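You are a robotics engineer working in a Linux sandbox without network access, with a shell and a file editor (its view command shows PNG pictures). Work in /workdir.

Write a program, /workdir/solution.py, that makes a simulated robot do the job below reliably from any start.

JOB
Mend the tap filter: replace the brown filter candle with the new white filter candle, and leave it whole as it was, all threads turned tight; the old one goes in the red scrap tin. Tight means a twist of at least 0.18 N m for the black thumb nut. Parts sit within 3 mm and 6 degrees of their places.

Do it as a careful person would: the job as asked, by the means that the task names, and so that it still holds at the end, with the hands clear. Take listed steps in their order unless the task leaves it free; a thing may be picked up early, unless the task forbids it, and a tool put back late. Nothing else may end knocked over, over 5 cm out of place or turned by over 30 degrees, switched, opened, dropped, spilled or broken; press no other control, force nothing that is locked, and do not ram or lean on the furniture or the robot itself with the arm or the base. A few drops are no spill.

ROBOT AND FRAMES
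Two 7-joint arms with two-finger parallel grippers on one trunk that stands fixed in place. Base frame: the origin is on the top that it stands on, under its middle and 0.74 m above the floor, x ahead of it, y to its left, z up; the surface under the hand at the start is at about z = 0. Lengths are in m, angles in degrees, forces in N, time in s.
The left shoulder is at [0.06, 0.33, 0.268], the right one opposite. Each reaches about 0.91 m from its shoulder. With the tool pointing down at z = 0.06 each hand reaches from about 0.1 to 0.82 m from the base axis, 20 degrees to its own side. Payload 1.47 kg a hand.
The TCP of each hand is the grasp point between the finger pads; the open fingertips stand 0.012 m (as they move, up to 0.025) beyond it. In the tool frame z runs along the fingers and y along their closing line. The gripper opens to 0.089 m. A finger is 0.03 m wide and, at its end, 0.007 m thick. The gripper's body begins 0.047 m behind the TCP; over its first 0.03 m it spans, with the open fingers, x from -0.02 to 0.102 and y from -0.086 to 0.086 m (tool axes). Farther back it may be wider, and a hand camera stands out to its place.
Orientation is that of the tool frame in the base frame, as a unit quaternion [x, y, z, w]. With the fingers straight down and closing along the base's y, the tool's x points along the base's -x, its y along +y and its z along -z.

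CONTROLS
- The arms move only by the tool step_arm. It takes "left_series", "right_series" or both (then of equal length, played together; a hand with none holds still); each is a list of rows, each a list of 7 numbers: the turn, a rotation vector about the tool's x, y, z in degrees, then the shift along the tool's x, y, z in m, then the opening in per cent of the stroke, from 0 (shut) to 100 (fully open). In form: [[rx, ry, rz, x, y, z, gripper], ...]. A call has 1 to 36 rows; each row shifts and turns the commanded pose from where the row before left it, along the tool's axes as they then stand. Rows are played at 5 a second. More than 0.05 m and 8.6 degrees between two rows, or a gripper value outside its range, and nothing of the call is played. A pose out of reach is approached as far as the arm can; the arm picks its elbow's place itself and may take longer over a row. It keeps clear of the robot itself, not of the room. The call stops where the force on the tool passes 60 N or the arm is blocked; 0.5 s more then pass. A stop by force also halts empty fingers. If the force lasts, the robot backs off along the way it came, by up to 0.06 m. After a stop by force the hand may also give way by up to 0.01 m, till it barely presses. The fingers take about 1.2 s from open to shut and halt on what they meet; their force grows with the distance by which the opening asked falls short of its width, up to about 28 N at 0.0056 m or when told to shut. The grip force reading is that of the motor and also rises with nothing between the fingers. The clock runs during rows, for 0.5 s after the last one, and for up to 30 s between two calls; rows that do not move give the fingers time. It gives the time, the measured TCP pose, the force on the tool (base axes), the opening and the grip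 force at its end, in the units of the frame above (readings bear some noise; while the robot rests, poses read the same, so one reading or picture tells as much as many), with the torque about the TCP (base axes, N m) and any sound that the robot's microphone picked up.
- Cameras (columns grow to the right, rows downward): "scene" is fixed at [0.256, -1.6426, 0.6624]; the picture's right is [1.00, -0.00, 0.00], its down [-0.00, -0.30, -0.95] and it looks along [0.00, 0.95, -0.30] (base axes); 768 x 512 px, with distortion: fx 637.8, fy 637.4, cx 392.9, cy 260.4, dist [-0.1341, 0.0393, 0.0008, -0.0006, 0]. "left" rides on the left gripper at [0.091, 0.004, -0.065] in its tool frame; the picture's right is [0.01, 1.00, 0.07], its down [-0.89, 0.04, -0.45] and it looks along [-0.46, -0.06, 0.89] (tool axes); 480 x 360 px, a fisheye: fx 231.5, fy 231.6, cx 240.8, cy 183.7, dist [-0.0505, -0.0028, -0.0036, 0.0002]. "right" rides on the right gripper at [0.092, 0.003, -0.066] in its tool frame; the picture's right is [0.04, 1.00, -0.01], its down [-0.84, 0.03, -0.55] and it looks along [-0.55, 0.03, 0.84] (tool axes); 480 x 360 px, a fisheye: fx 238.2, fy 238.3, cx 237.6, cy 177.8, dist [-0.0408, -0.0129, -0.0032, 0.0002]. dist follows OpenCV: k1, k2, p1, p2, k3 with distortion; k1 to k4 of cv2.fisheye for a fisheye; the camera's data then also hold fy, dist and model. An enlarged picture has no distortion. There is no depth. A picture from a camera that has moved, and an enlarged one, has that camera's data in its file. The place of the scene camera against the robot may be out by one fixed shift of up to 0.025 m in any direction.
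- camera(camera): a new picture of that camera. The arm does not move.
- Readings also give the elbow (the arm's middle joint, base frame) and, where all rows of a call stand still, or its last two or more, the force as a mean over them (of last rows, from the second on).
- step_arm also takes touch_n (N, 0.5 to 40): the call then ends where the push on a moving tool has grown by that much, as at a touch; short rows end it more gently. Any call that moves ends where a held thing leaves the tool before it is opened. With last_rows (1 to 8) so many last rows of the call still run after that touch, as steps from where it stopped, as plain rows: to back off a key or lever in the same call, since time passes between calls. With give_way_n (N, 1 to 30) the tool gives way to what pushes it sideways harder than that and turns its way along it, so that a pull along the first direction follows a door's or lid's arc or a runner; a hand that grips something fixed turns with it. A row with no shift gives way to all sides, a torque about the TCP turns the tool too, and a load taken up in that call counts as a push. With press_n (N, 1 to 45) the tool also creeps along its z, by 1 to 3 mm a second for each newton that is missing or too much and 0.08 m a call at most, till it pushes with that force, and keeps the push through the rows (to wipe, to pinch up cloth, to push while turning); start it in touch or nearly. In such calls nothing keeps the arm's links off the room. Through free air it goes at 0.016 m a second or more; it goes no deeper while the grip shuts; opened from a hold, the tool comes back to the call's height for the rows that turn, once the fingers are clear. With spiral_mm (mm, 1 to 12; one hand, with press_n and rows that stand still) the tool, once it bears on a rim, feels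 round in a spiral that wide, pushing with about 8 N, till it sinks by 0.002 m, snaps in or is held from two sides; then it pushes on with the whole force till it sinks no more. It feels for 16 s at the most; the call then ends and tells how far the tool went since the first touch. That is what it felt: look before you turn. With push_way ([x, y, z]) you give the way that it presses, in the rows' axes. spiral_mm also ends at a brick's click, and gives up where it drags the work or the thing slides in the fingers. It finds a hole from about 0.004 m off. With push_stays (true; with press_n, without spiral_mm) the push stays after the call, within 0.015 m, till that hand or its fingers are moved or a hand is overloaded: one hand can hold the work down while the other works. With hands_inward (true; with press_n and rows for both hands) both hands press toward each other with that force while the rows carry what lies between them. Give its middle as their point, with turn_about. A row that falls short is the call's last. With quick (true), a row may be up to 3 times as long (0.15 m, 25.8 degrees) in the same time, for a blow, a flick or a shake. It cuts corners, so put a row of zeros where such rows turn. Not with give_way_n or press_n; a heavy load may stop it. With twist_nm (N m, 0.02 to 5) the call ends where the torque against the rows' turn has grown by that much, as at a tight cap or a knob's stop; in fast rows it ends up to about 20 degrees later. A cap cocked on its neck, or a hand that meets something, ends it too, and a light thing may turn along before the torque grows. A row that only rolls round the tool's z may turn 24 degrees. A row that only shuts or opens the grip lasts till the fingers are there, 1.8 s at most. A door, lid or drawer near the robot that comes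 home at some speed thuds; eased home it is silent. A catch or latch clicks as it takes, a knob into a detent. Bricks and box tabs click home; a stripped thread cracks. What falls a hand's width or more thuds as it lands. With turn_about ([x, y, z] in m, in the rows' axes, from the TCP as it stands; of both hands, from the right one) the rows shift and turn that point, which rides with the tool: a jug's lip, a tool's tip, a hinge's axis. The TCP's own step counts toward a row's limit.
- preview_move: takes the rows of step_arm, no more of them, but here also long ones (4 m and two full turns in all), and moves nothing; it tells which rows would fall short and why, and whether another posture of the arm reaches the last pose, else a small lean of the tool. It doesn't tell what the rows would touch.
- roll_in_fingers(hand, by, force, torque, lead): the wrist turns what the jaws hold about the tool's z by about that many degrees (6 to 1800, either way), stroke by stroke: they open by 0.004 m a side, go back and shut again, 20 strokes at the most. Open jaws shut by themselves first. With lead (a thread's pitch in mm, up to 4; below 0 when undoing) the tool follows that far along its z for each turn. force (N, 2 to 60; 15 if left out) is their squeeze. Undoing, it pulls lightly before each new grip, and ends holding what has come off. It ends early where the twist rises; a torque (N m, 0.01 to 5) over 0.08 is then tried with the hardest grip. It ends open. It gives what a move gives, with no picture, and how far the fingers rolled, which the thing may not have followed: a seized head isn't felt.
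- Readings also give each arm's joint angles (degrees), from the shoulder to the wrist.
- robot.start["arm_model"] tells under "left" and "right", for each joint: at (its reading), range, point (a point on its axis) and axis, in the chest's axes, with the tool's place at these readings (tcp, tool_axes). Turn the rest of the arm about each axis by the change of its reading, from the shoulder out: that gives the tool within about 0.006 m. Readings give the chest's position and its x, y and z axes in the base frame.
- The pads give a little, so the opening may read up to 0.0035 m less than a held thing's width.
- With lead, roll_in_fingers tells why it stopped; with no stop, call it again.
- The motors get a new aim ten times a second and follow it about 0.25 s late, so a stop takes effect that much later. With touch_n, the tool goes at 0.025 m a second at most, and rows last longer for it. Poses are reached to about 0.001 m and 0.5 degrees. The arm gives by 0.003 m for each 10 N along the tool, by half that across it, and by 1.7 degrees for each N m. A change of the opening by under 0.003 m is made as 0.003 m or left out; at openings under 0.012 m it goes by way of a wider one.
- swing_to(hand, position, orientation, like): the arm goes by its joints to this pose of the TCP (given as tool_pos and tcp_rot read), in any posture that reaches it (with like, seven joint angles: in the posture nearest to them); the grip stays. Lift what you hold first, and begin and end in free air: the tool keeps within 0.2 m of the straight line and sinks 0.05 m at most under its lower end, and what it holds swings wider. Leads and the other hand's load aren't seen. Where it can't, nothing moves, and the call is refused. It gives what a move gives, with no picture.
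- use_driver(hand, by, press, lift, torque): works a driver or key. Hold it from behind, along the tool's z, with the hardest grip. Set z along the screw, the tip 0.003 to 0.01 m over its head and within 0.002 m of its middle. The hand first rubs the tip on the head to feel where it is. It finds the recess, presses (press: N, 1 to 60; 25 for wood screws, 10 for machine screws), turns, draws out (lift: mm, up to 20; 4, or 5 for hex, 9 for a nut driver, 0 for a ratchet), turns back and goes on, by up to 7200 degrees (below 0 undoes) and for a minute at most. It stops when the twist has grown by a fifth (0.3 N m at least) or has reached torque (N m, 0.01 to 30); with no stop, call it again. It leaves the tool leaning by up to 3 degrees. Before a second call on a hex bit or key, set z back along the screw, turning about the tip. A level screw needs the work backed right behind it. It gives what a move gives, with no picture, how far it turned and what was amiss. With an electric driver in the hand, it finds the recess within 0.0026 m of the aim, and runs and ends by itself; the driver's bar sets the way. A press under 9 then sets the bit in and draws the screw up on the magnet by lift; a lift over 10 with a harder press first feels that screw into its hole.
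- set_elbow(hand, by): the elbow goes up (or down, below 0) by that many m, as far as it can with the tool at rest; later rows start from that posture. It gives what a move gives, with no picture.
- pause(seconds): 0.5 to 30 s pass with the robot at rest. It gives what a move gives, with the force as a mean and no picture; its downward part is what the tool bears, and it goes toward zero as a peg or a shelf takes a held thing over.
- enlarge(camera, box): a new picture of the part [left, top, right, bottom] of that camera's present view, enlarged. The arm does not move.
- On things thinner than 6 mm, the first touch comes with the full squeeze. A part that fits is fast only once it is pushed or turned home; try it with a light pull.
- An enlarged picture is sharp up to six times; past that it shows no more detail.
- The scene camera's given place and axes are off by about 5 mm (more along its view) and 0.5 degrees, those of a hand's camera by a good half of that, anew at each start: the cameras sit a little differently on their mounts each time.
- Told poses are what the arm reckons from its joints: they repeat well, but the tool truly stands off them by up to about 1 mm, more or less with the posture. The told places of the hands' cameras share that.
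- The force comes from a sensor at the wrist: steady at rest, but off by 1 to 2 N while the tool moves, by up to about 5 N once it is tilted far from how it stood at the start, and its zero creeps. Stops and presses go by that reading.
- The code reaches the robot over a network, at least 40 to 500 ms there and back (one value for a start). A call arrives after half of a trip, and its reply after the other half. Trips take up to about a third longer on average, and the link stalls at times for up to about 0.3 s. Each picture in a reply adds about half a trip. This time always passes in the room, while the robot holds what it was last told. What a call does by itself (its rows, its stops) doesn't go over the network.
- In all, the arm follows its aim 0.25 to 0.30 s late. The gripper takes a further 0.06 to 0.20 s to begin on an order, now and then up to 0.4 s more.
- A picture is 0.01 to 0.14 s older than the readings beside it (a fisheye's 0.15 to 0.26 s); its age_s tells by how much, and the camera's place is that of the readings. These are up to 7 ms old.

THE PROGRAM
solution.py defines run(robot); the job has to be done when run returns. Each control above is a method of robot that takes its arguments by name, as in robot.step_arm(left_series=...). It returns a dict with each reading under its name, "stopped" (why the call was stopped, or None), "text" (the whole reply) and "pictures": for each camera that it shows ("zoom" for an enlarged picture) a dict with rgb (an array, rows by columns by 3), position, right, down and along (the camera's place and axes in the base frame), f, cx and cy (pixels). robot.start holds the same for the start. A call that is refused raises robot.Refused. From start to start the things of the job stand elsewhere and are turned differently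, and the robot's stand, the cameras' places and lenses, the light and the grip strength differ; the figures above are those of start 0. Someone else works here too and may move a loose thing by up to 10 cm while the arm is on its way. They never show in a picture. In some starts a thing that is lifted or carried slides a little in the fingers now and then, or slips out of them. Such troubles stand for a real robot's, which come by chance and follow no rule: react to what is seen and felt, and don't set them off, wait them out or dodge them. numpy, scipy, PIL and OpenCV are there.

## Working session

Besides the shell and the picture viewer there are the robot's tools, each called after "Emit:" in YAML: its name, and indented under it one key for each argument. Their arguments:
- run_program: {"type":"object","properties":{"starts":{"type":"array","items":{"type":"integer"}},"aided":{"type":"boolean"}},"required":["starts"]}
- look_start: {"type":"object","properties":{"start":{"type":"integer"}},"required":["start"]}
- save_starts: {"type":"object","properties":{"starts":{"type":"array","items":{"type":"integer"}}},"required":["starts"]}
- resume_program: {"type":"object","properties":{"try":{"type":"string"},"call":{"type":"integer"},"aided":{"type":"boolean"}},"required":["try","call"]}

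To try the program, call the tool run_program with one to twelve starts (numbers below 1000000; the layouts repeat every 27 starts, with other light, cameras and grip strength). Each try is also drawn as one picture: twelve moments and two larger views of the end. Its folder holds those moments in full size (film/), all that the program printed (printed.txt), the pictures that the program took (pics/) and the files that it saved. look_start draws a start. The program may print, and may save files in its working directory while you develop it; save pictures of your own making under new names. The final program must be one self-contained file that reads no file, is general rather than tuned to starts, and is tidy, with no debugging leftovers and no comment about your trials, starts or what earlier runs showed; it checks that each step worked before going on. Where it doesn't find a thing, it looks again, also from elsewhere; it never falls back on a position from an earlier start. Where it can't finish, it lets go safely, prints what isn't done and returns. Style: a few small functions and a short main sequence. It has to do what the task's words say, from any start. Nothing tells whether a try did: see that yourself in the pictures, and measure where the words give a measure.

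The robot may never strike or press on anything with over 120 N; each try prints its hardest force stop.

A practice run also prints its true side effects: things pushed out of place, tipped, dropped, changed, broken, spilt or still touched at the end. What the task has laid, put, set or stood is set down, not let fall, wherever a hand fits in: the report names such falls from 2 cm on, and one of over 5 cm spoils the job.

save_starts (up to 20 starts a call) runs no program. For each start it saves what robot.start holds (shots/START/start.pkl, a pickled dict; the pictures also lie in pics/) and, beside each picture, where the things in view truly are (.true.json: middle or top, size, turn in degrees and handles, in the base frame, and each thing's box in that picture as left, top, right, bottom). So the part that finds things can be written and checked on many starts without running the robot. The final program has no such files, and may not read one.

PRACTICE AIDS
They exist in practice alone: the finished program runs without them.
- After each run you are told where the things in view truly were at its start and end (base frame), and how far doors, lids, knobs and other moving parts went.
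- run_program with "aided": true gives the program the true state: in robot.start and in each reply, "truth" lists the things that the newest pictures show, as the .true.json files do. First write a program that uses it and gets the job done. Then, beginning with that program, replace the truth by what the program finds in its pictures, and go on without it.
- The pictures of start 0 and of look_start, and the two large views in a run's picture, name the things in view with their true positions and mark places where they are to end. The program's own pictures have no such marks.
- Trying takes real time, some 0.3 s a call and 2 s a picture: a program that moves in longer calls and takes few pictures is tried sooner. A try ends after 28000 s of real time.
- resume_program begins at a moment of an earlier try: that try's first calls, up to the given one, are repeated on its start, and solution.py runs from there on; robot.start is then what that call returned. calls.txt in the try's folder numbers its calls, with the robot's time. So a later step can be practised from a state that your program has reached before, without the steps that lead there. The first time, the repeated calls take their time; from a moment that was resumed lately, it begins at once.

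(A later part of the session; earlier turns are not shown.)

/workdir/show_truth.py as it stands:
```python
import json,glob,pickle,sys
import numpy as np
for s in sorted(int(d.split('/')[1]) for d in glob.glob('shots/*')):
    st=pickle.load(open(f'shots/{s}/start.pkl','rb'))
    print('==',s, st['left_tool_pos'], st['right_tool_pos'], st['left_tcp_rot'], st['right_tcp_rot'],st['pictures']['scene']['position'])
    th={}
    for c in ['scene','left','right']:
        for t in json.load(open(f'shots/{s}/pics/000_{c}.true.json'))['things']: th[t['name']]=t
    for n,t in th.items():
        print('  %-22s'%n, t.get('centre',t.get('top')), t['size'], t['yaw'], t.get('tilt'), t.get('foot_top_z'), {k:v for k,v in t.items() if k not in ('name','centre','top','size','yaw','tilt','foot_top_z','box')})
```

```bash
cd /workdir && python3 show_truth.py | awk '/^== 14/,0' | grep -v "scrap  \|brown\|tube\|lid"; python3 -c "import matplotlib; print(matplotlib.__version__)"; pip list 2>/dev/null | head -50
cat > montage.py <<'E'
import sys,cv2,numpy as np
def montage(files,out,cols,scale=1.0,label=True):
    ims=[]
    for f in files:
        im=cv2.imread(f) if isinstance(f,str) else f
        im=cv2.resize(im,None,fx=scale,fy=scale,interpolation=cv2.INTER_AREA if scale<1 else cv2.INTER_CUBIC)
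        if label and isinstance(f,str): cv2.putText(im,f[-40:],(3,12),0,0.4,(0,255,255),1)
        ims.append(im)
    h=max(i.shape[0] for i in ims);w=max(i.shape[1] for i in ims)
    rows=(len(ims)+cols-1)//cols
    M=np.zeros((rows*h,cols*w,3),np.uint8)
    for k,i in enumerate(ims):
        M[k//cols*h:k//cols*h+i.shape[0],k%cols*w:k%cols*w+i.shape[1]]=i
    cv2.imwrite(out,M)
if __name__=='__main__':
    montage(sys.argv[4:],sys.argv[1],int(sys.argv[2]),float(sys.argv[3]))
E
mkdir -p v; python3 montage.py v/sc1.png 3 0.8 shots/{0,1,2,3,4,5,6,7,8}/pics/000_scene.png;  python3 montage.py v/l1.png 4 1 shots/{0,1,2,3,4,5}/pics/000_{left,right}.png
```

```text
== 14 [0.4629, 0.0032, 0.3632] [0.4075, -0.4625, 0.3771] [-0.001, 1.0, 0.001, -0.001] [0.0, 1.0, 0.0, -0.001] [ 0.2785 -0.8611  0.6229]
  blue filter foot       [0.362, -0.143, 0.075] [0.169, 0.12, 0.166] -56.0 0 [-0.008, 0.158] {}
  white filter candle    [0.203, 0.006, 0.046] [0.034, 0.033, 0.088] 24.0 0 [0.002, 0.09] {}
  black thumb nut        [0.362, -0.143, 0.149] [0.025, 0.024, 0.016] 60.0 0 [0.141, 0.157] {}
  tap filter leaflet     [0.575, 0.025, 0.125] [0.42, 0.193, 0.265] -47.0 0 [-0.008, 0.257] {}
  red scrap tin          [0.439, -0.345, 0.007] [0.162, 0.106, 0.031] -67.0 0 [-0.008, 0.023] {}
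== 15 [0.4619, -0.0275, 0.3363] [0.4402, -0.4769, 0.4104] [0.0, 1.0, 0.001, -0.001] [0.0, 1.0, 0.0, -0.001] [ 0.5368 -1.255   0.9337]
  blue filter foot       [0.341, -0.338, 0.085] [0.175, 0.123, 0.171] -21.0 0 [0.0, 0.171] {}
  white filter candle    [0.185, -0.175, 0.055] [0.035, 0.034, 0.091] -48.0 0 [0.01, 0.101] {}
  black thumb nut        [0.341, -0.338, 0.161] [0.026, 0.025, 0.016] 155.0 0 [0.153, 0.169] {}
  tap filter leaflet     [0.564, -0.118, 0.132] [0.42, 0.193, 0.265] -48.0 0 [0.0, 0.265] {}
  red scrap tin          [0.564, -0.463, 0.015] [0.152, 0.109, 0.031] -82.0 0 [0.0, 0.031] {}
  candle board           [0.226, -0.171, 0.013] [0.113, 0.113, 0.026] -55.0 0 [0.0, 0.025] {}
== 16 [0.3746, 0.1126, 0.3935] [0.3518, -0.1718, 0.3452] [0.0, 1.0, 0.0, -0.001] [0.0, 1.0, 0.0, 0.0] [0.243  0.6136 0.6869]
  blue filter foot       [0.18, -0.01, 0.078] [0.179, 0.126, 0.175] -75.0 0 [-0.009, 0.166] {}
  white filter candle    [0.292, 0.24, 0.048] [0.036, 0.034, 0.093] -37.0 0 [0.001, 0.094] {}
  black thumb nut        [0.18, -0.01, 0.156] [0.026, 0.025, 0.017] -168.0 0 [0.147, 0.164] {}
  red scrap tin          [0.279, -0.285, 0.006] [0.149, 0.114, 0.03] -68.0 0 [-0.009, 0.02] {}
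  tap filter leaflet     [0.587, -0.04, 0.123] [0.42, 0.193, 0.265] -102.0 0 [-0.009, 0.256] {}
  candle board           [0.297, 0.192, 0.004] [0.116, 0.116, 0.026] -73.0 0 [-0.009, 0.017] {}
== 17 [0.3897, 0.0381, 0.2956] [0.284, -0.2699, 0.4129] [0.0, 1.0, 0.0, 0.0] [0.0, 1.0, 0.0, 0.001] [-0.4576 -0.2412  0.9921]
  blue filter foot       [0.408, -0.125, 0.079] [0.174, 0.123, 0.171] -68.0 0 [-0.006, 0.164] {}
  white filter candle    [0.188, -0.014, 0.049] [0.035, 0.034, 0.09] 28.0 0 [0.004, 0.094] {}
  black thumb nut        [0.408, -0.125, 0.156] [0.026, 0.025, 0.016] 170.0 0 [0.147, 0.164] {}
  tap filter leaflet     [0.579, 0.033, 0.126] [0.42, 0.193, 0.265] -36.0 0 [-0.006, 0.259] {}
  candle board           [0.191, -0.05, 0.006] [0.113, 0.113, 0.026] -89.0 0 [-0.006, 0.019] {}
== 18 [0.3104, 0.2387, 0.3842] [0.3181, -0.0352, 0.3699] [0.0, 1.0, 0.0, 0.0] [0.0, 1.0, 0.0, 0.0] [-0.2158 -0.2864  0.8263]
  blue filter foot       [0.178, 0.047, 0.08] [0.174, 0.123, 0.17] -127.0 0 [-0.005, 0.165] {}
  white filter candle    [0.309, 0.254, 0.05] [0.035, 0.034, 0.09] -139.0 0 [0.005, 0.095] {}
  black thumb nut        [0.178, 0.047, 0.156] [0.026, 0.025, 0.016] 119.0 0 [0.148, 0.165] {}
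  tap filter leaflet     [0.527, 0.016, 0.127] [0.42, 0.193, 0.265] -108.0 0 [-0.005, 0.26] {}
  candle board           [0.273, 0.284, 0.007] [0.113, 0.113, 0.026] -107.0 0 [-0.005, 0.02] {}
  red scrap tin          [0.205, -0.185, 0.011] [0.157, 0.112, 0.032] -106.0 0 [-0.005, 0.027] {}
== 19 [0.3897, -0.0398, 0.2947] [0.4546, -0.4806, 0.3704] [-0.001, 1.0, 0.0, 0.0] [-0.001, 1.0, -0.001, 0.0] [ 0.4196 -0.9578  0.6152]
  blue filter foot       [0.311, -0.273, 0.077] [0.177, 0.125, 0.173] -37.0 0 [-0.01, 0.164] {}
  white filter candle    [0.169, -0.028, 0.047] [0.036, 0.034, 0.092] 17.0 0 [0.001, 0.092] {}
  black thumb nut        [0.311, -0.273, 0.155] [0.026, 0.025, 0.017] 152.0 0 [0.146, 0.163] {}
  tap filter leaflet     [0.564, 0.007, 0.123] [0.42, 0.193, 0.265] -50.0 0 [-0.01, 0.256] {}
  candle board           [0.147, -0.034, 0.003] [0.115, 0.115, 0.026] -31.0 0 [-0.01, 0.016] {}
  red scrap tin          [0.534, -0.394, 0.005] [0.158, 0.112, 0.03] -10.0 0 [-0.01, 0.02] {}
== 20 [0.3419, 0.191, 0.3948] [0.3174, -0.0435, 0.4036] [0.0, 1.0, 0.0, 0.0] [0.001, 1.0, 0.0, -0.001] [-0.145   0.393   0.7524]
  blue filter foot       [0.191, 0.046, 0.077] [0.172, 0.122, 0.169] -77.0 0 [-0.008, 0.161] {}
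  white filter candle    [0.209, 0.211, 0.047] [0.035, 0.033, 0.089] 84.0 0 [0.003, 0.092] {}
  black thumb nut        [0.191, 0.046, 0.153] [0.026, 0.024, 0.016] -41.0 0 [0.145, 0.161] {}
  tap filter leaflet     [0.511, -0.04, 0.125] [0.42, 0.193, 0.265] -94.0 0 [-0.008, 0.258] {}
  candle board           [0.26, 0.201, 0.005] [0.112, 0.112, 0.025] -138.0 0 [-0.008, 0.018] {}
  red scrap tin          [0.259, -0.18, 0.008] [0.14, 0.117, 0.031] -132.0 0 [-0.008, 0.024] {}
== 21 [0.4625, -0.0199, 0.3423] [0.4026, -0.4683, 0.4229] [-0.001, 1.0, 0.0, 0.0] [-0.001, 1.0, 0.0, 0.0] [ 0.4933 -0.9008  0.6236]
  blue filter foot       [0.238, -0.287, 0.082] [0.169, 0.12, 0.166] -79.0 0 [0.0, 0.165] {}
  white filter candle    [0.115, -0.02, 0.053] [0.034, 0.033, 0.088] -19.0 0 [0.009, 0.097] {}
  black thumb nut        [0.238, -0.287, 0.155] [0.025, 0.024, 0.016] -79.0 0 [0.147, 0.163] {}
  tap filter leaflet     [0.562, -0.1, 0.132] [0.42, 0.193, 0.265] -57.0 0 [0.0, 0.265] {}
  red scrap tin          [0.382, -0.43, 0.014] [0.16, 0.114, 0.028] -45.0 0 [0.0, 0.028] {}
== 22 [0.3141, -0.0627, 0.418] [0.3164, -0.4184, 0.4384] [0.0, 1.0, 0.0, 0.0] [0.0, 1.0, 0.0, -0.002] [ 0.5617 -1.598   1.0999]
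  blue filter foot       [0.351, -0.252, 0.085] [0.18, 0.127, 0.176] -38.0 0 [-0.003, 0.174] {}
  white filter candle    [0.212, -0.093, 0.054] [0.036, 0.035, 0.093] -29.0 0 [0.008, 0.101] {}
  black thumb nut        [0.351, -0.252, 0.163] [0.027, 0.025, 0.017] 41.0 0 [0.154, 0.171] {}
  tap filter leaflet     [0.567, -0.123, 0.13] [0.42, 0.193, 0.265] -48.0 0 [-0.003, 0.262] {}
  candle board           [0.174, -0.083, 0.01] [0.117, 0.117, 0.027] -50.0 0 [-0.003, 0.024] {}
== 23 [0.3128, 0.236, 0.4343] [0.5021, -0.0713, 0.3579] [-0.001, 1.0, 0.001, 0.0] [0.0, 1.0, 0.0, 0.0] [-0.2209 -0.1929  0.603 ]
  blue filter foot       [0.379, 0.086, 0.087] [0.178, 0.125, 0.174] -11.0 0 [0.0, 0.173] {}
  white filter candle    [0.196, 0.049, 0.056] [0.036, 0.034, 0.092] 60.0 0 [0.01, 0.102] {}
  black thumb nut        [0.379, 0.086, 0.163] [0.026, 0.025, 0.017] 130.0 0 [0.155, 0.171] {}
  tap filter leaflet     [0.359, 0.358, 0.132] [0.42, 0.193, 0.265] 4.0 0 [0.0, 0.265] {}
  red scrap tin          [0.667, 0.013, 0.014] [0.154, 0.117, 0.029] 7.0 0 [0.0, 0.029] {}
== 24 [0.3914, -0.0124, 0.3801] [0.395, -0.5044, 0.347] [0.0, 1.0, 0.0, 0.0] [0.0, 1.0, 0.0, 0.0] [ 0.2401 -1.2852  0.7777]
  blue filter foot       [0.27, -0.257, 0.084] [0.177, 0.125, 0.173] 5.0 0 [-0.002, 0.171] {}
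  white filter candle    [0.191, -0.029, 0.054] [0.036, 0.034, 0.092] 112.0 0 [0.008, 0.1] {}
  black thumb nut        [0.27, -0.257, 0.16] [0.026, 0.025, 0.017] 5.0 0 [0.152, 0.168] {}
  tap filter leaflet     [0.504, -0.01, 0.13] [0.42, 0.193, 0.265] -52.0 0 [-0.002, 0.263] {}
  red scrap tin          [0.435, -0.445, 0.013] [0.146, 0.107, 0.031] -48.0 0 [-0.002, 0.029] {}
  candle board           [0.212, -0.021, 0.011] [0.115, 0.115, 0.026] -84.0 0 [-0.002, 0.024] {}
== 25 [0.3581, 0.1581, 0.3549] [0.3607, -0.1534, 0.3956] [0.001, 1.0, 0.0, 0.001] [0.001, 1.0, -0.001, 0.001] [ 1.0712 -0.3054  0.6957]
  blue filter foot       [0.494, -0.03, 0.081] [0.17, 0.12, 0.166] 40.0 0 [-0.002, 0.164] {}
  white filter candle    [0.282, -0.05, 0.051] [0.034, 0.033, 0.088] -61.0 0 [0.008, 0.095] {}
  black thumb nut        [0.494, -0.03, 0.154] [0.025, 0.024, 0.016] -134.0 0 [0.146, 0.162] {}
  tap filter leaflet     [0.436, 0.366, 0.13] [0.42, 0.193, 0.265] 9.0 0 [-0.002, 0.263] {}
  candle board           [0.231, -0.042, 0.01] [0.11, 0.11, 0.025] 2.0 0 [-0.002, 0.023] {}
== 26 [0.3875, -0.0594, 0.3228] [0.3322, -0.4377, 0.3871] [-0.001, 1.0, 0.0, 0.001] [-0.001, 1.0, 0.0, 0.0] [-0.5177  0.1045  0.8415]
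  blue filter foot       [0.344, -0.178, 0.084] [0.175, 0.123, 0.171] 0.0 0 [-0.002, 0.169] {}
  white filter candle    [0.235, -0.027, 0.054] [0.035, 0.034, 0.091] 97.0 0 [0.008, 0.099] {}
  black thumb nut        [0.344, -0.178, 0.161] [0.026, 0.025, 0.016] -124.0 0 [0.152, 0.169] {}
  tap filter leaflet     [0.573, 0.097, 0.131] [0.42, 0.193, 0.265] -43.0 0 [-0.002, 0.263] {}
  candle board           [0.19, -0.015, 0.011] [0.113, 0.113, 0.026] -53.0 0 [-0.002, 0.024] {}
  red scrap tin          [0.523, -0.323, 0.012] [0.157, 0.102, 0.029] -12.0 0 [-0.002, 0.027] {}Traceback (most recent call last):
  File "<string>", line 1, in <module>
    import matplotlib; print(matplotlib.__version__)
    ^^^^^^^^^^^^^^^^^
ModuleNotFoundError: No module named 'matplotlib'
```

View /workdir/v/sc1.png

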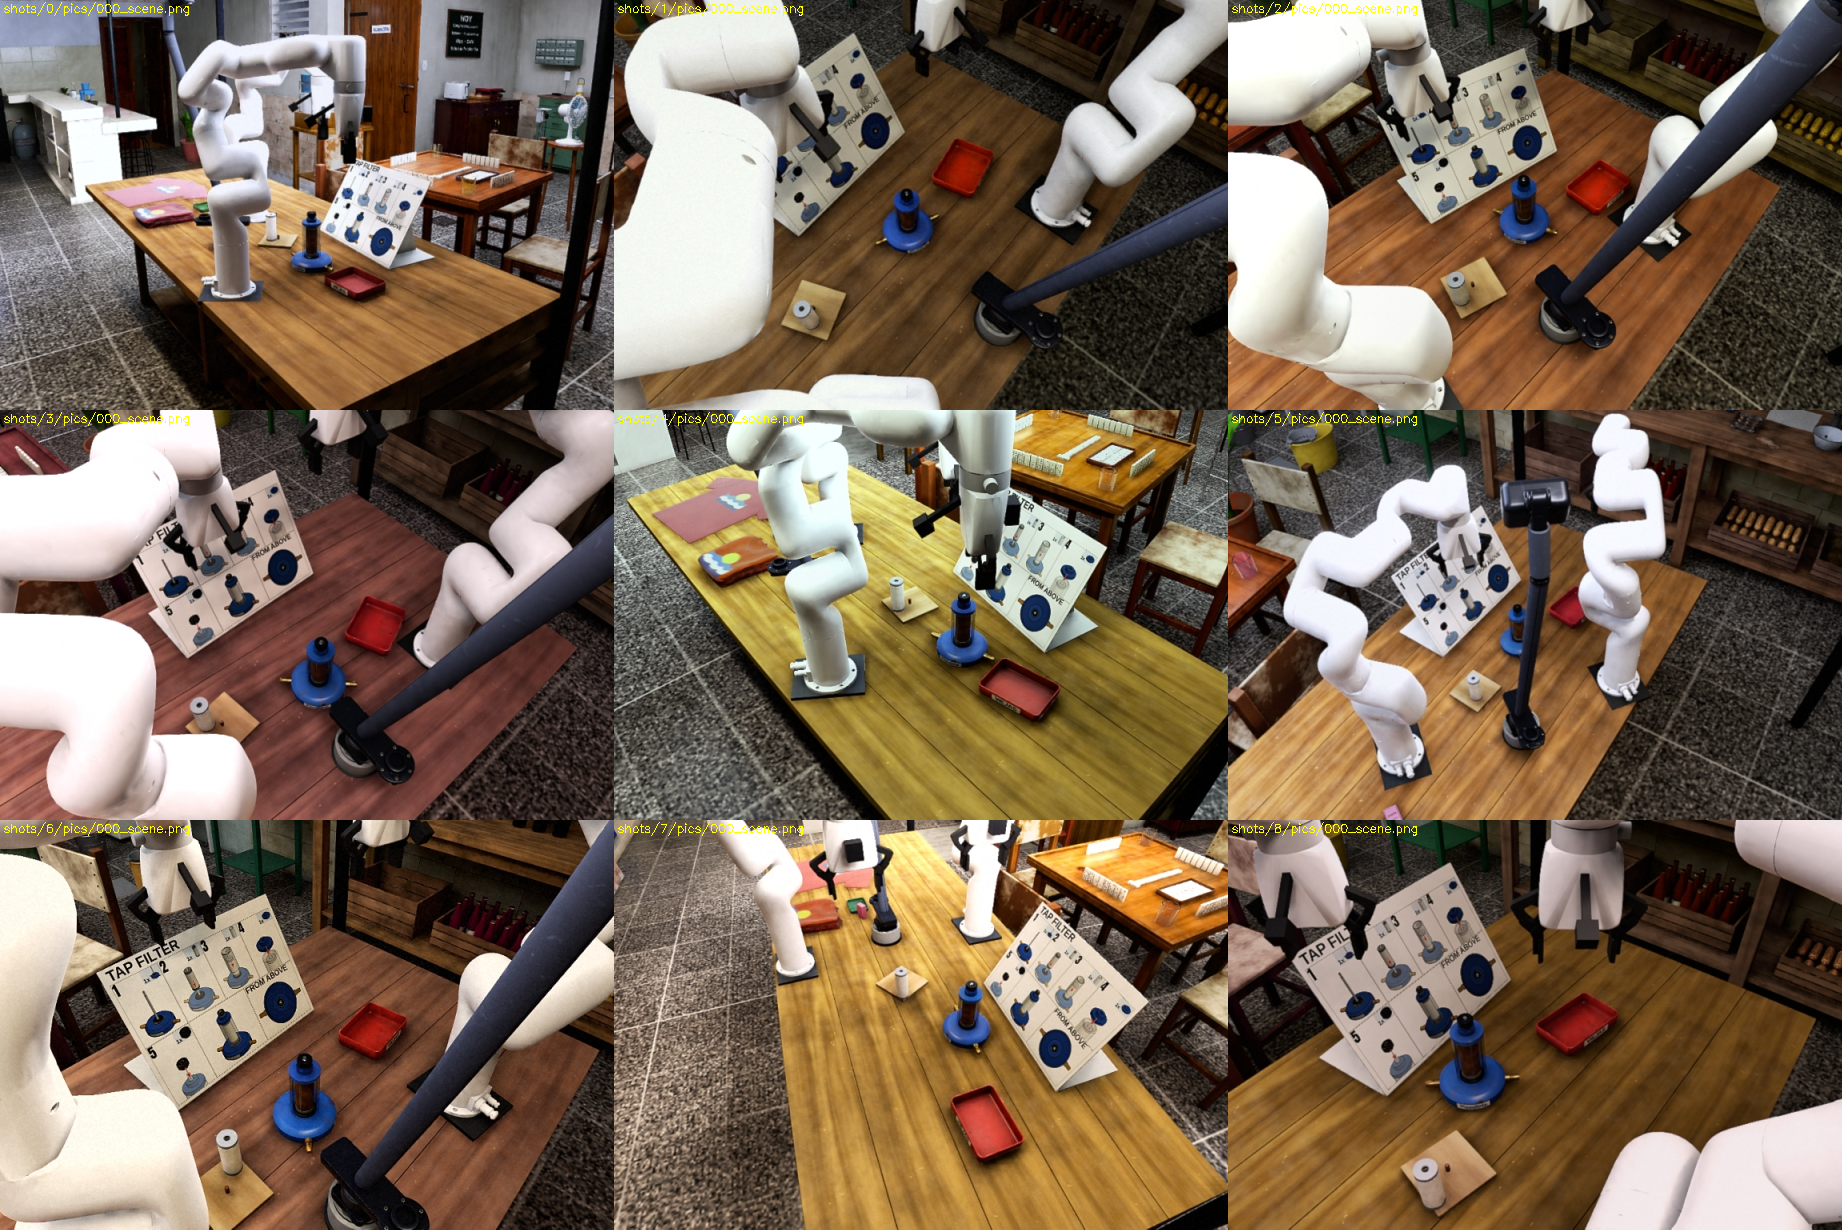

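View /workdir/v/l1.png

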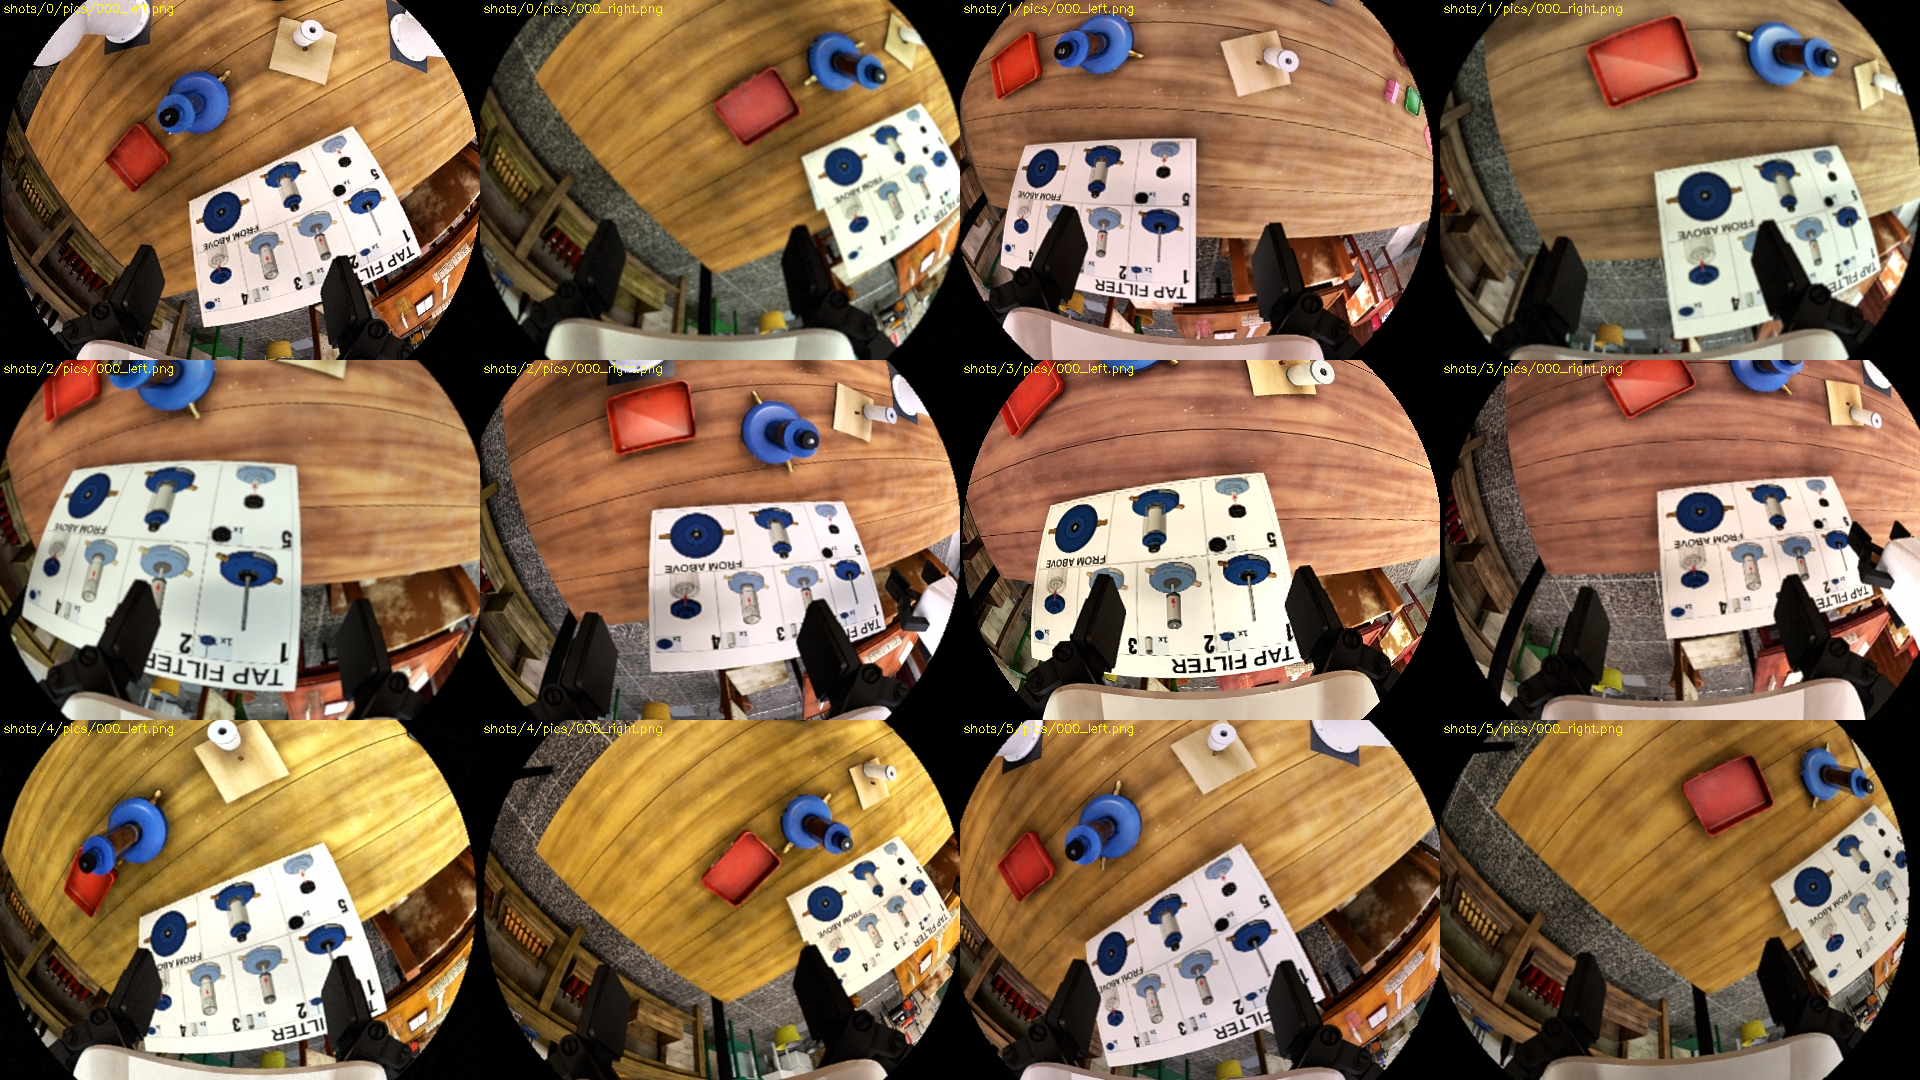

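```bash
cd /workdir && cat > lib0.py <<'E'
import time, pickle
import numpy as np, cv2
from scipy.spatial.transform import Rotation as Rot

DOWN = Rot.from_quat([0, 1, 0, 0])
def down(yaw=0.0, pitch=0.0):
    return Rot.from_euler('z', yaw, degrees=True) * DOWN * Rot.from_euler('y', pitch, degrees=True)

class Arm:
    def __init__(s, robot, side):
        s.r, s.side = robot, side
        s.last = robot.start
        s.grip = 100.0
    @property
    def pos(s): return np.array(s.last[s.side + '_tool_pos'])
    @property
    def rot(s): return Rot.from_quat(s.last[s.side + '_tcp_rot'])
    def rows(s, pos, rot=None, grip=None, step=0.04, turn=8.0):
        p0, r0 = s.pos, s.rot
        rot = r0 if rot is None else rot
        if grip is not None: s.grip = grip
        rv = (r0.inv() * rot).as_rotvec(degrees=True)
        d = np.asarray(pos) - p0
        n = int(max(1, np.ceil(np.linalg.norm(d) / step), np.ceil(np.linalg.norm(rv) / turn)))
        out = []
        for i in range(n):
            ri = r0 * Rot.from_rotvec(rv * i / n, degrees=True)
            out.append([*map(float, rv / n), *map(float, ri.inv().apply(d / n)), float(s.grip)])
        return out
    def play(s, rows, **kw):
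        for i in range(0, len(rows), 36):
            t = time.time()
            s.last = s.r.step_arm(**{s.side + '_series': rows[i:i + 36]}, **kw)
            s.show('step %.1fs' % (time.time() - t))
            if s.last['stopped']: break
        return s.last
    def show(s, tag=''):
        L, k = s.last, s.side
        print(tag, 't', L['clock'], 'pos', L[k + '_tool_pos'], 'rot', L[k + '_tcp_rot'], 'F', L[k + '_force'], 'T', L[k + '_wrist_torque'], 'w', L[k + '_grip_width'], L[k + '_finger_force'], 'j', L[k + '_joint angles'], 'stop', L['stopped'])
    def go(s, pos, rot=None, grip=None, step=0.04, **kw):
        return s.play(s.rows(pos, rot, grip, step), **kw)
    def jaws(s, g):
        s.grip = g
        return s.play([[0, 0, 0, 0, 0, 0, g]])
def truth(rep):
    return {t['name']: t for t in rep['truth']} if isinstance(rep['truth'], list) else rep['truth']
E
cat > body.py <<'E'
def run(robot):
    print(robot.start['truth'])
    T = truth(robot.start)
    a = Arm(robot, 'right'); l = Arm(robot, 'left')
    r = robot.enlarge(camera='scene', box=[110, 80, 440, 380]); print(r['text']); print({k:v for k,v in r['pictures']['zoom'].items() if k!='rgb'}, r['pictures']['zoom']['rgb'].shape)
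    r = robot.enlarge(camera='scene', box=[320, 280, 440, 420]); r['pictures']['zoom']['rgb'].shape
    r = robot.enlarge(camera='scene', box=[230, 375, 350, 505]); r['pictures']['zoom']['rgb'].shape
    l.go([0.3, 0.35, 0.38])
    c = np.array(T['black thumb nut']['centre'])
    r = a.go(c + [0, 0, 0.10], down(0))
    print(r['text']); print(r.keys()); print(r['pictures'].keys(), type(r['pictures']))
    r = robot.camera(camera='right'); print(r['text']); r['pictures']['right']['rgb'].shape
    r = robot.enlarge(camera='right', box=[160, 80, 320, 240]); print(r['text']); print({k:v for k,v in r['pictures']['zoom'].items() if k!='rgb'}, r['pictures']['zoom']['rgb'].shape)
    r = a.go(c + [0, 0, 0.03], down(0))
    r = robot.camera(camera='right'); r['pictures']['right']['rgb'].shape
    r = robot.enlarge(camera='right', box=[160, 140, 320, 300]); r['pictures']['zoom']['rgb'].shape
    print(robot.preview_move(right_series=[[0,0,0,-0.5,0,0,100],[0,0,200,0,0,0,100]]))
E
cat lib0.py body.py > solution.py
```

```text
(no output)
```

Emit:
run_program:
  starts: [6]
  aided: true

```text
start 6: the program ran to its end; ended at 9 s after 11 calls; force stops 0; side effects: none; picture: runs/003_start6/film.png
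truly, at the start (base frame, m): blue filter foot middle [0.207, -0.047, 0.075], turned -31.0 degrees; white filter candle middle [0.192, 0.121, 0.046], turned -178.0 degrees; clear filter tube middle [0.207, -0.047, 0.072], turned -31.0 degrees; blue filter lid middle [0.207, -0.047, 0.129], turned -31.0 degrees; black thumb nut middle [0.207, -0.047, 0.149], turned -31.0 degrees; brown filter candle middle [0.207, -0.047, 0.072], turned -31.0 degrees; scrap top [0.3, -0.317, -0.004], turned -74.0 degrees; tap filter leaflet middle [0.505, -0.038, 0.124], turned -78.0 degrees; red scrap tin middle [0.3, -0.317, 0.008], turned -74.0 degrees
truly, at the end (base frame, m): blue filter foot middle [0.207, -0.047, 0.075], turned -31.0 degrees; white filter candle middle [0.192, 0.121, 0.046], turned -178.0 degrees; clear filter tube middle [0.207, -0.047, 0.072], turned -31.0 degrees; blue filter lid middle [0.207, -0.047, 0.129], turned -31.0 degrees; black thumb nut middle [0.207, -0.047, 0.149], turned -31.0 degrees; brown filter candle middle [0.207, -0.047, 0.072], turned -31.0 degrees; scrap top [0.3, -0.317, -0.004], turned -74.0 degrees; candle board middle [0.157, 0.151, 0.004], turned -83.0 degrees; tap filter leaflet middle [0.505, -0.038, 0.124], turned -78.0 degrees; red scrap tin middle [0.3, -0.317, 0.008], turned -74.0 degrees
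0]]
dict_keys(['stopped', 'text', 'clock', 'left_tool_pos', 'left_tcp_rot', 'left_force', 'left_wrist_torque', 'left_grip_width', 'left_finger_force', 'left_joint angles', 'left_elbow', 'right_tool_pos', 'right_tcp_rot', 'right_force', 'right_wrist_torque', 'right_grip_width', 'right_finger_force', 'right_joint angles', 'right_elbow', "right joints allow a turn about the tool's z of", 'chest position', 'chest axes', 'truth', 'pictures'])
dict_keys([]) <class 'dict'>
taken
2.68 times; it has an f, cx and cy of its own
{'position': array([ 0.1227, -0.0437,  0.3136]), 'right': array([0.0388, 0.9989, 0.0276]), 'down': array([ 0.8301, -0.0476,  0.5555]), 'along': array([ 0.5561,  0.0015, -0.8311]), 'f': 640.5, 'cx': 229.5, 'cy': 280.6, 'age_s': 0.219} (480, 480, 3)
step 1.7s t 8.8 pos [0.2058, -0.0466, 0.1792] rot [0.0, 1.0, -0.002, 0.0] F [0.0, -0.2, 0.1] T [0.03, -0.01, 0.01] w 0.0887 0.1 j [71.1, -26.8, -8.0, 150.5, -4.4, 56.3, -113.6] stop None
{'stopped': None, 'text': 'every row is in reach', 'every row is in reach': '', 'truth': [{'name': 'blue filter foot', 'centre': [0.207, -0.047, 0.075], 'size': [0.171, 0.121, 0.167], 'yaw': -31.0, 'tilt': 0, 'foot_top_z': [-0.008, 0.159]}, {'name': 'white filter candle', 'centre': [0.192, 0.121, 0.046], 'size': [0.035, 0.033, 0.089], 'yaw': -178.0, 'tilt': 0, 'foot_top_z': [0.002, 0.09]}, {'name': 'clear filter tube', 'centre': [0.207, -0.047, 0.072], 'size': [0.054, 0.052, 0.101], 'yaw': -31.0, 'tilt': 0, 'foot_top_z': [0.022, 0.122]}, {'name': 'blue filter lid', 'centre': [0.207, -0.047, 0.129], 'size': [0.056, 0.054, 0.023], 'yaw': -31.0, 'tilt': 0, 'foot_top_z': [0.117, 0.141]}, {'name': 'black thumb nut', 'centre': [0.207, -0.047, 0.149], 'size': [0.025, 0.024, 0.016], 'yaw': -31.0, 'tilt': 0, 'foot_top_z': [0.141, 0.157]}, {'name':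 'brown filter candle', 'centre': [0.207, -0.047, 0.072], 'size': [0.035, 0.033, 0.089], 'yaw': -31.0, 'tilt': 0, 'foot_top_z': [0.028, 0.116]}, {'name': 'scrap', 'top': [0.3, -0.317, -0.004], 'size': [0.14, 0.102], 'yaw': -74.0}, {'name': 'candle board', 'centre': [0.157, 0.151, 0.004], 'size': [0.111, 0.111, 0.025], 'yaw': -83.0, 'tilt': 0, 'foot_top_z': [-0.008, 0.017]}, {'name': 'tap filter leaflet', 'centre': [0.505, -0.038, 0.124], 'size': [0.42, 0.193, 0.265], 'yaw': -78.0, 'tilt': 0, 'foot_top_z': [-0.008, 0.257]}, {'name': 'red scrap tin', 'centre': [0.3, -0.317, 0.008], 'size': [0.145, 0.108, 0.032], 'yaw': -74.0, 'tilt': 0, 'foot_top_z': [-0.008, 0.024]}], 'pictures': {}}
```

```bash
cd /workdir; ls -R runs/003_start6; cat runs/003_start6/calls.txt; cut -c1-400 runs/003_start6/printed.txt | head -40
```

```text
runs/003_start6:
calls.txt
film
film.png
pics
printed.txt
solution.py

runs/003_start6/film:
00_0s.png
01_0s.png
02_0s.png
03_7s.png
04_7s.png
05_7s.png
06_7s.png
07_7s.png
08_7s.png
09_9s.png
10_9s.png
11_9s.png

runs/003_start6/pics:
000_left.json
000_left.png
000_right.json
000_right.png
000_scene.json
000_scene.png
001_zoom.json
001_zoom.png
002_zoom.json
002_zoom.png
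003_zoom.json
003_zoom.png
007_right.json
007_right.png
008_zoom.json
008_zoom.png
010_right.json
010_right.png
011_zoom.json
011_zoom.png
1 0.1 s enlarge
2 0.3 s enlarge
3 0.5 s enlarge
4 3.3 s step_arm
5 6.6 s step_arm
6 6.7 s camera
7 6.9 s enlarge
8 8.8 s step_arm
9 8.9 s camera
10 9.1 s enlarge
11 9.2 s preview_move
[{'name': 'blue filter foot', 'centre': [0.207, -0.047, 0.075], 'size': [0.171, 0.121, 0.167], 'yaw': -31.0, 'tilt': 0, 'foot_top_z': [-0.008, 0.159]}, {'name': 'white filter candle', 'centre': [0.192, 0.121, 0.046], 'size': [0.035, 0.033, 0.089], 'yaw': -178.0, 'tilt': 0, 'foot_top_z': [0.002, 0.09]}, {'name': 'clear filter tube', 'centre': [0.207, -0.047, 0.072], 'size': [0.054, 0.052, 0.101], '
1.67 times; it has an f, cx and cy of its own
{'position': array([-0.2199,  0.2576,  0.6996]), 'right': array([-0.607 , -0.7947,  0.    ]), 'down': array([-0.5153,  0.3936, -0.7612]), 'along': array([ 0.6049, -0.4621, -0.6485]), 'f': 917.0, 'cx': 575.0, 'cy': 293.4, 'age_s': 0.044} (512, 768, 3)
step 2.7s t 3.3 pos [0.2997, 0.3495, 0.3803] rot [0.0, 1.0, 0.0, 0.0] F [0.2, -0.1, -0.2] T [0.01, 0.03, 0.0] w 0.0887 0.1 j [26.0, -47.7, -16.5, 128.0, -12.3, 98.3, -167.1] stop None
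step 3.3s t 6.6 pos [0.2079, -0.0473, 0.2492] rot [0.0, 1.0, 0.001, 0.001] F [-0.1, -0.2, 0.0] T [0.03, -0.02, 0.0] w 0.0887 0.1 j [71.4, -31.1, -7.6, 141.8, -4.2, 69.0, -113.6] stop None
clock: 6.6
left_tool_pos: [0.2997, 0.3496, 0.3803]
left_tcp_rot: [0.0, 1.0, 0.001, 0.0]
left_force: [0.1, -0.1, 0.0]
left_wrist_torque: [0.02, 0.01, 0.0]
left_grip_width: 0.0887
left_finger_force: 0.0
left_joint angles: [25.9, -47.7, -16.5, 128.0, -12.3, 98.3, -167.2]
left_elbow: [-0.0981, 0.423, 0.503]
right_tool_pos: [0.2079, -0.0473, 0.2492]
right_tcp_rot: [0.0, 1.0, 0.001, 0.001]
right_force: [-0.1, -0.2, 0.0]
right_wrist_torque: [0.03, -0.02, 0.0]
right_grip_width: 0.0887
right_finger_force: 0.1
right_joint angles: [71.4, -31.1, -7.6, 141.8, -4.2, 69.0, -113.6]
right_elbow: [0.032, -0.4331, 0.546]
right joints allow a turn about the tool's z of: [350.0, -120.0]
chest position: [0.0001, -0.0001, 0.2679]
chest axes: [[1.0, 0.0, 0.0], [0.0, 1.0, 0.0], [0.0, 0.0, 1.0]]
dict_keys(['stopped', 'text', 'clock', 'left_tool_pos', 'left_tcp_rot', 'left_force', 'left_wrist_torque', 'left_grip_width', 'left_finger_force', 'left_joint angles', 'left_elbow', 'right_tool_pos', 'right_tcp_rot', 'right_force', 'right_wrist_torque', 'right_grip_width', 'right_finger_force', 'right_joint angles', 'right_elbow', "right joints allow a turn about the tool's z of", 'chest position'
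dict_keys([]) <class 'dict'>
taken
2.68 times; it has an f, cx and cy of its own
{'position': array([ 0.1227, -0.0437,  0.3136]), 'right': array([0.0388, 0.9989, 0.0276]), 'down': array([ 0.8301, -0.0476,  0.5555]), 'along': array([ 0.5561,  0.0015, -0.8311]), 'f': 640.5, 'cx': 229.5, 'cy': 280.6, 'age_s': 0.219} (480, 480, 3)
step 1.7s t 8.8 pos [0.2058, -0.0466, 0.1792] rot [0.0, 1.0, -0.002, 0.0] F [0.0, -0.2, 0.1] T [0.03, -0.01, 0.01] w 0.0887 0.1 j [71.1, -26.8, -8.0, 150.5, -4.4, 56.3, -113.6] stop None
{'stopped': None, 'text': 'every row is in reach', 'every row is in reach': '', 'truth': [{'name': 'blue filter foot', 'centre': [0.207, -0.047, 0.075], 'size': [0.171, 0.121, 0.167], 'yaw': -31.0, 'tilt': 0, 'foot_top_z': [-0.008, 0.159]}, {'name': 'white filter candle', 'centre': [0.192, 0.121, 0.046], 'size': [0.035, 0.033, 0.089], 'yaw': -178.0, 'tilt': 0, 'foot_top_z': [0.002, 0.09]}, {'name'
```

```bash
cd /workdir && P=runs/003_start6/pics; python3 montage.py v/a.png 2 1 $P/001_zoom.png $P/002_zoom.png $P/003_zoom.png; python3 montage.py v/b.png 2 1.3 $P/007_right.png $P/008_zoom.png $P/010_right.png $P/011_zoom.png
```

```text
(no output)
```

View /workdir/v/a.png

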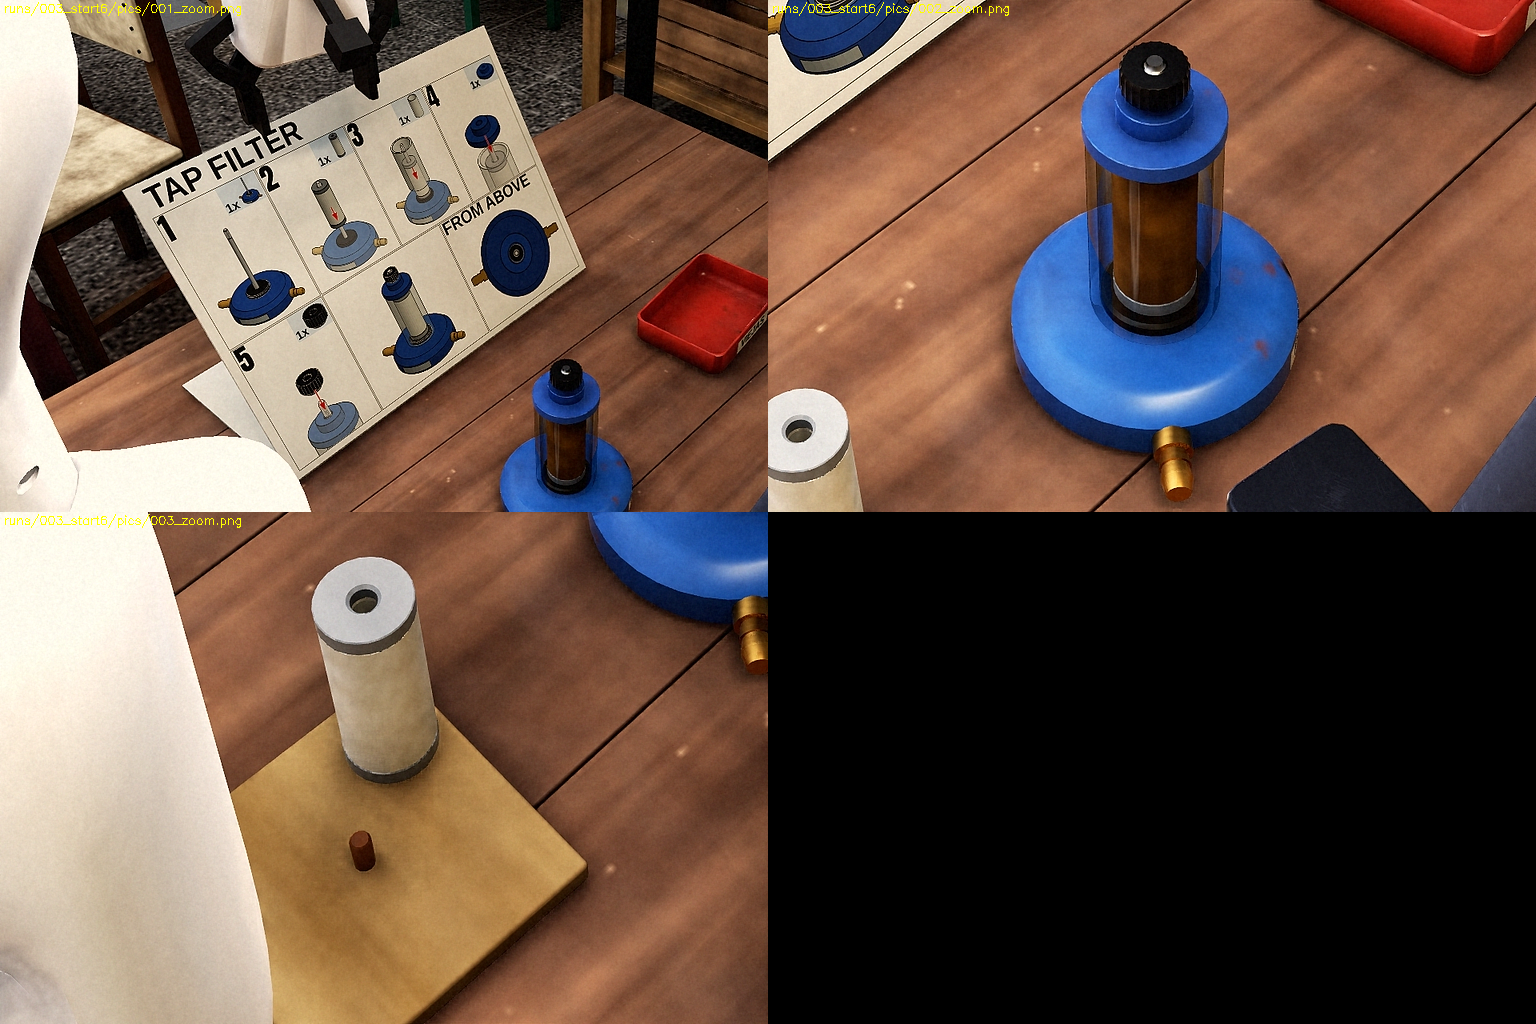

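View /workdir/v/b.png

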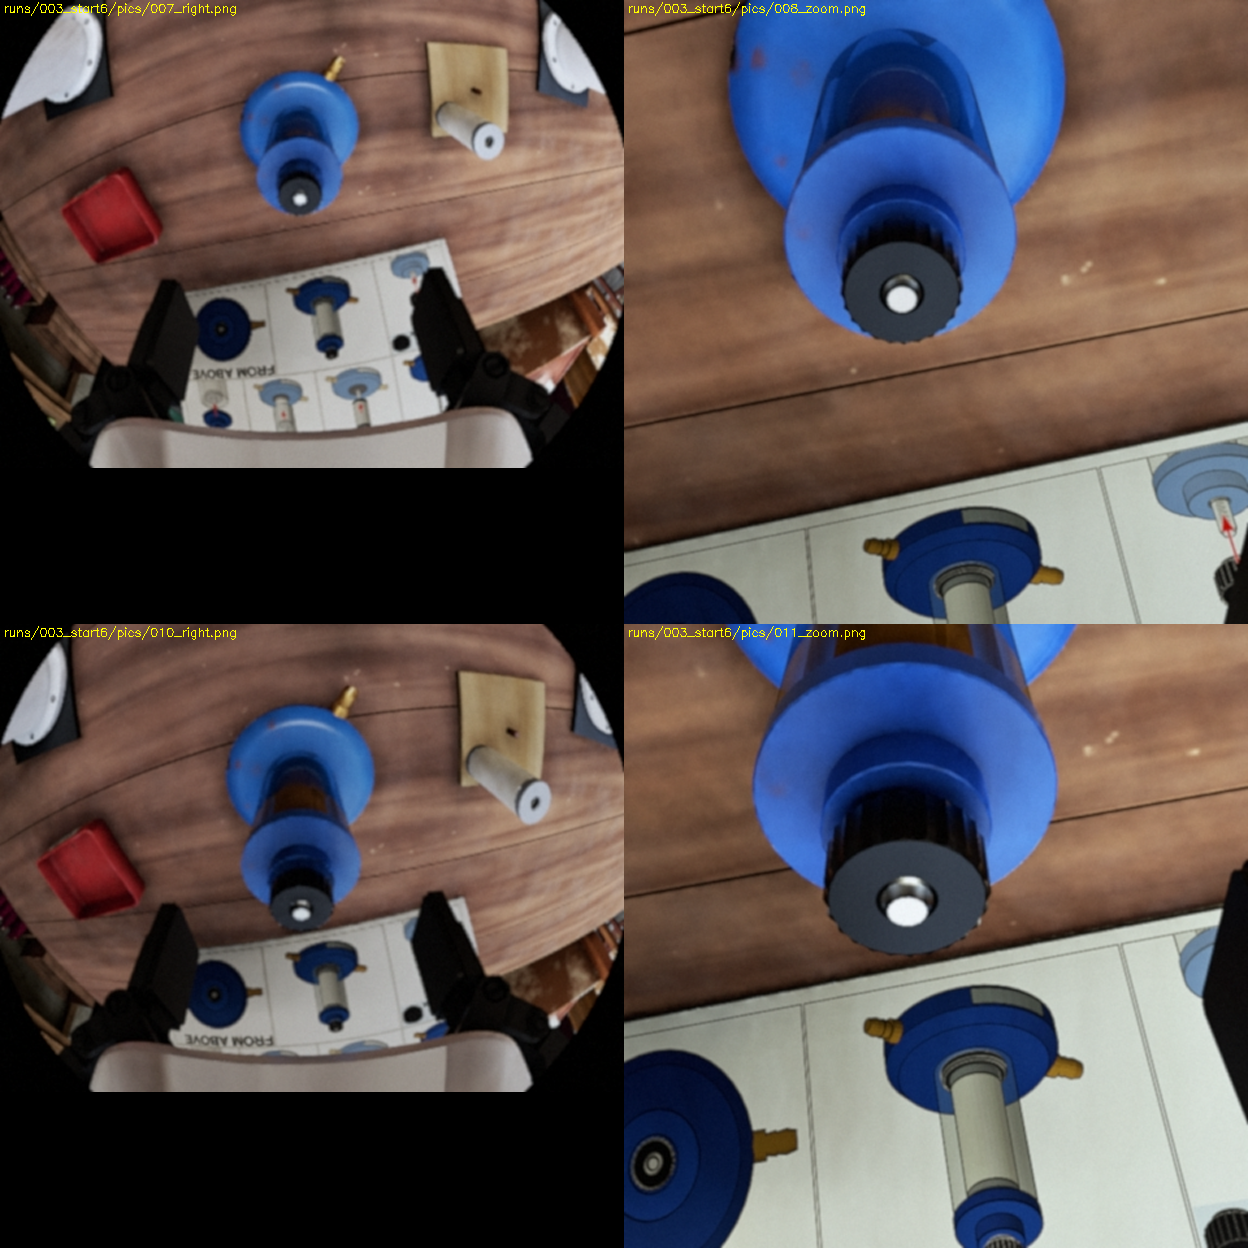

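```bash
cd /workdir && cat >> lib0.py <<'E'
def tell(rep, *names):
    for t in rep.get('truth', []):
        if any(n in t['name'] for n in names): print('   TRUE', t['name'], t['centre'], t['yaw'], t['tilt'], t['foot_top_z'], {k:v for k,v in t.items() if k not in ('name','centre','top','size','yaw','tilt','foot_top_z','box')})
def extra(rep):
    print('   TEXT', [l for l in rep['text'].split('\n') if not l.startswith(('left_', 'right_', 'chest', 'clock'))])
E
cat > body.py <<'E'
def run(robot):
    T = truth(robot.start)
    a = Arm(robot, 'right'); l = Arm(robot, 'left')
    l.go([0.3, 0.35, 0.38])
    z0 = T['blue filter foot']['foot_top_z'][0]
    c = np.array(T['black thumb nut']['centre'])
    a.go([0.30, -0.17, 0.06], down(0), grip=28)
    r = a.go([0.30, -0.17, 0.0], down(0), step=0.004, touch_n=4); extra(r)
    a.last = robot.pause(seconds=0.5); a.show('pause')
    a.go([0.30, -0.17, 0.25], down(0), grip=50)
    a.go(c + [0, 0, 0.08], down(0))
    r = a.go(c + [0, 0, 0.019], down(0), step=0.02, touch_n=5); extra(r)
    r = robot.camera(camera='right'); tell(r, 'nut', 'foot')
    for i in range(3):
        t = time.time()
        r = a.last = robot.roll_in_fingers(hand='right', by=-720, lead=-2, force=15); a.show('roll'); extra(r)
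        r = robot.camera(camera='right'); tell(r, 'nut', 'foot', 'lid')
        r = robot.enlarge(camera='scene', box=[320, 240, 440, 420])
        if a.last['right_finger_force'] > 3: break
E
cat lib0.py body.py > solution.py
```

```text
(no output)
```

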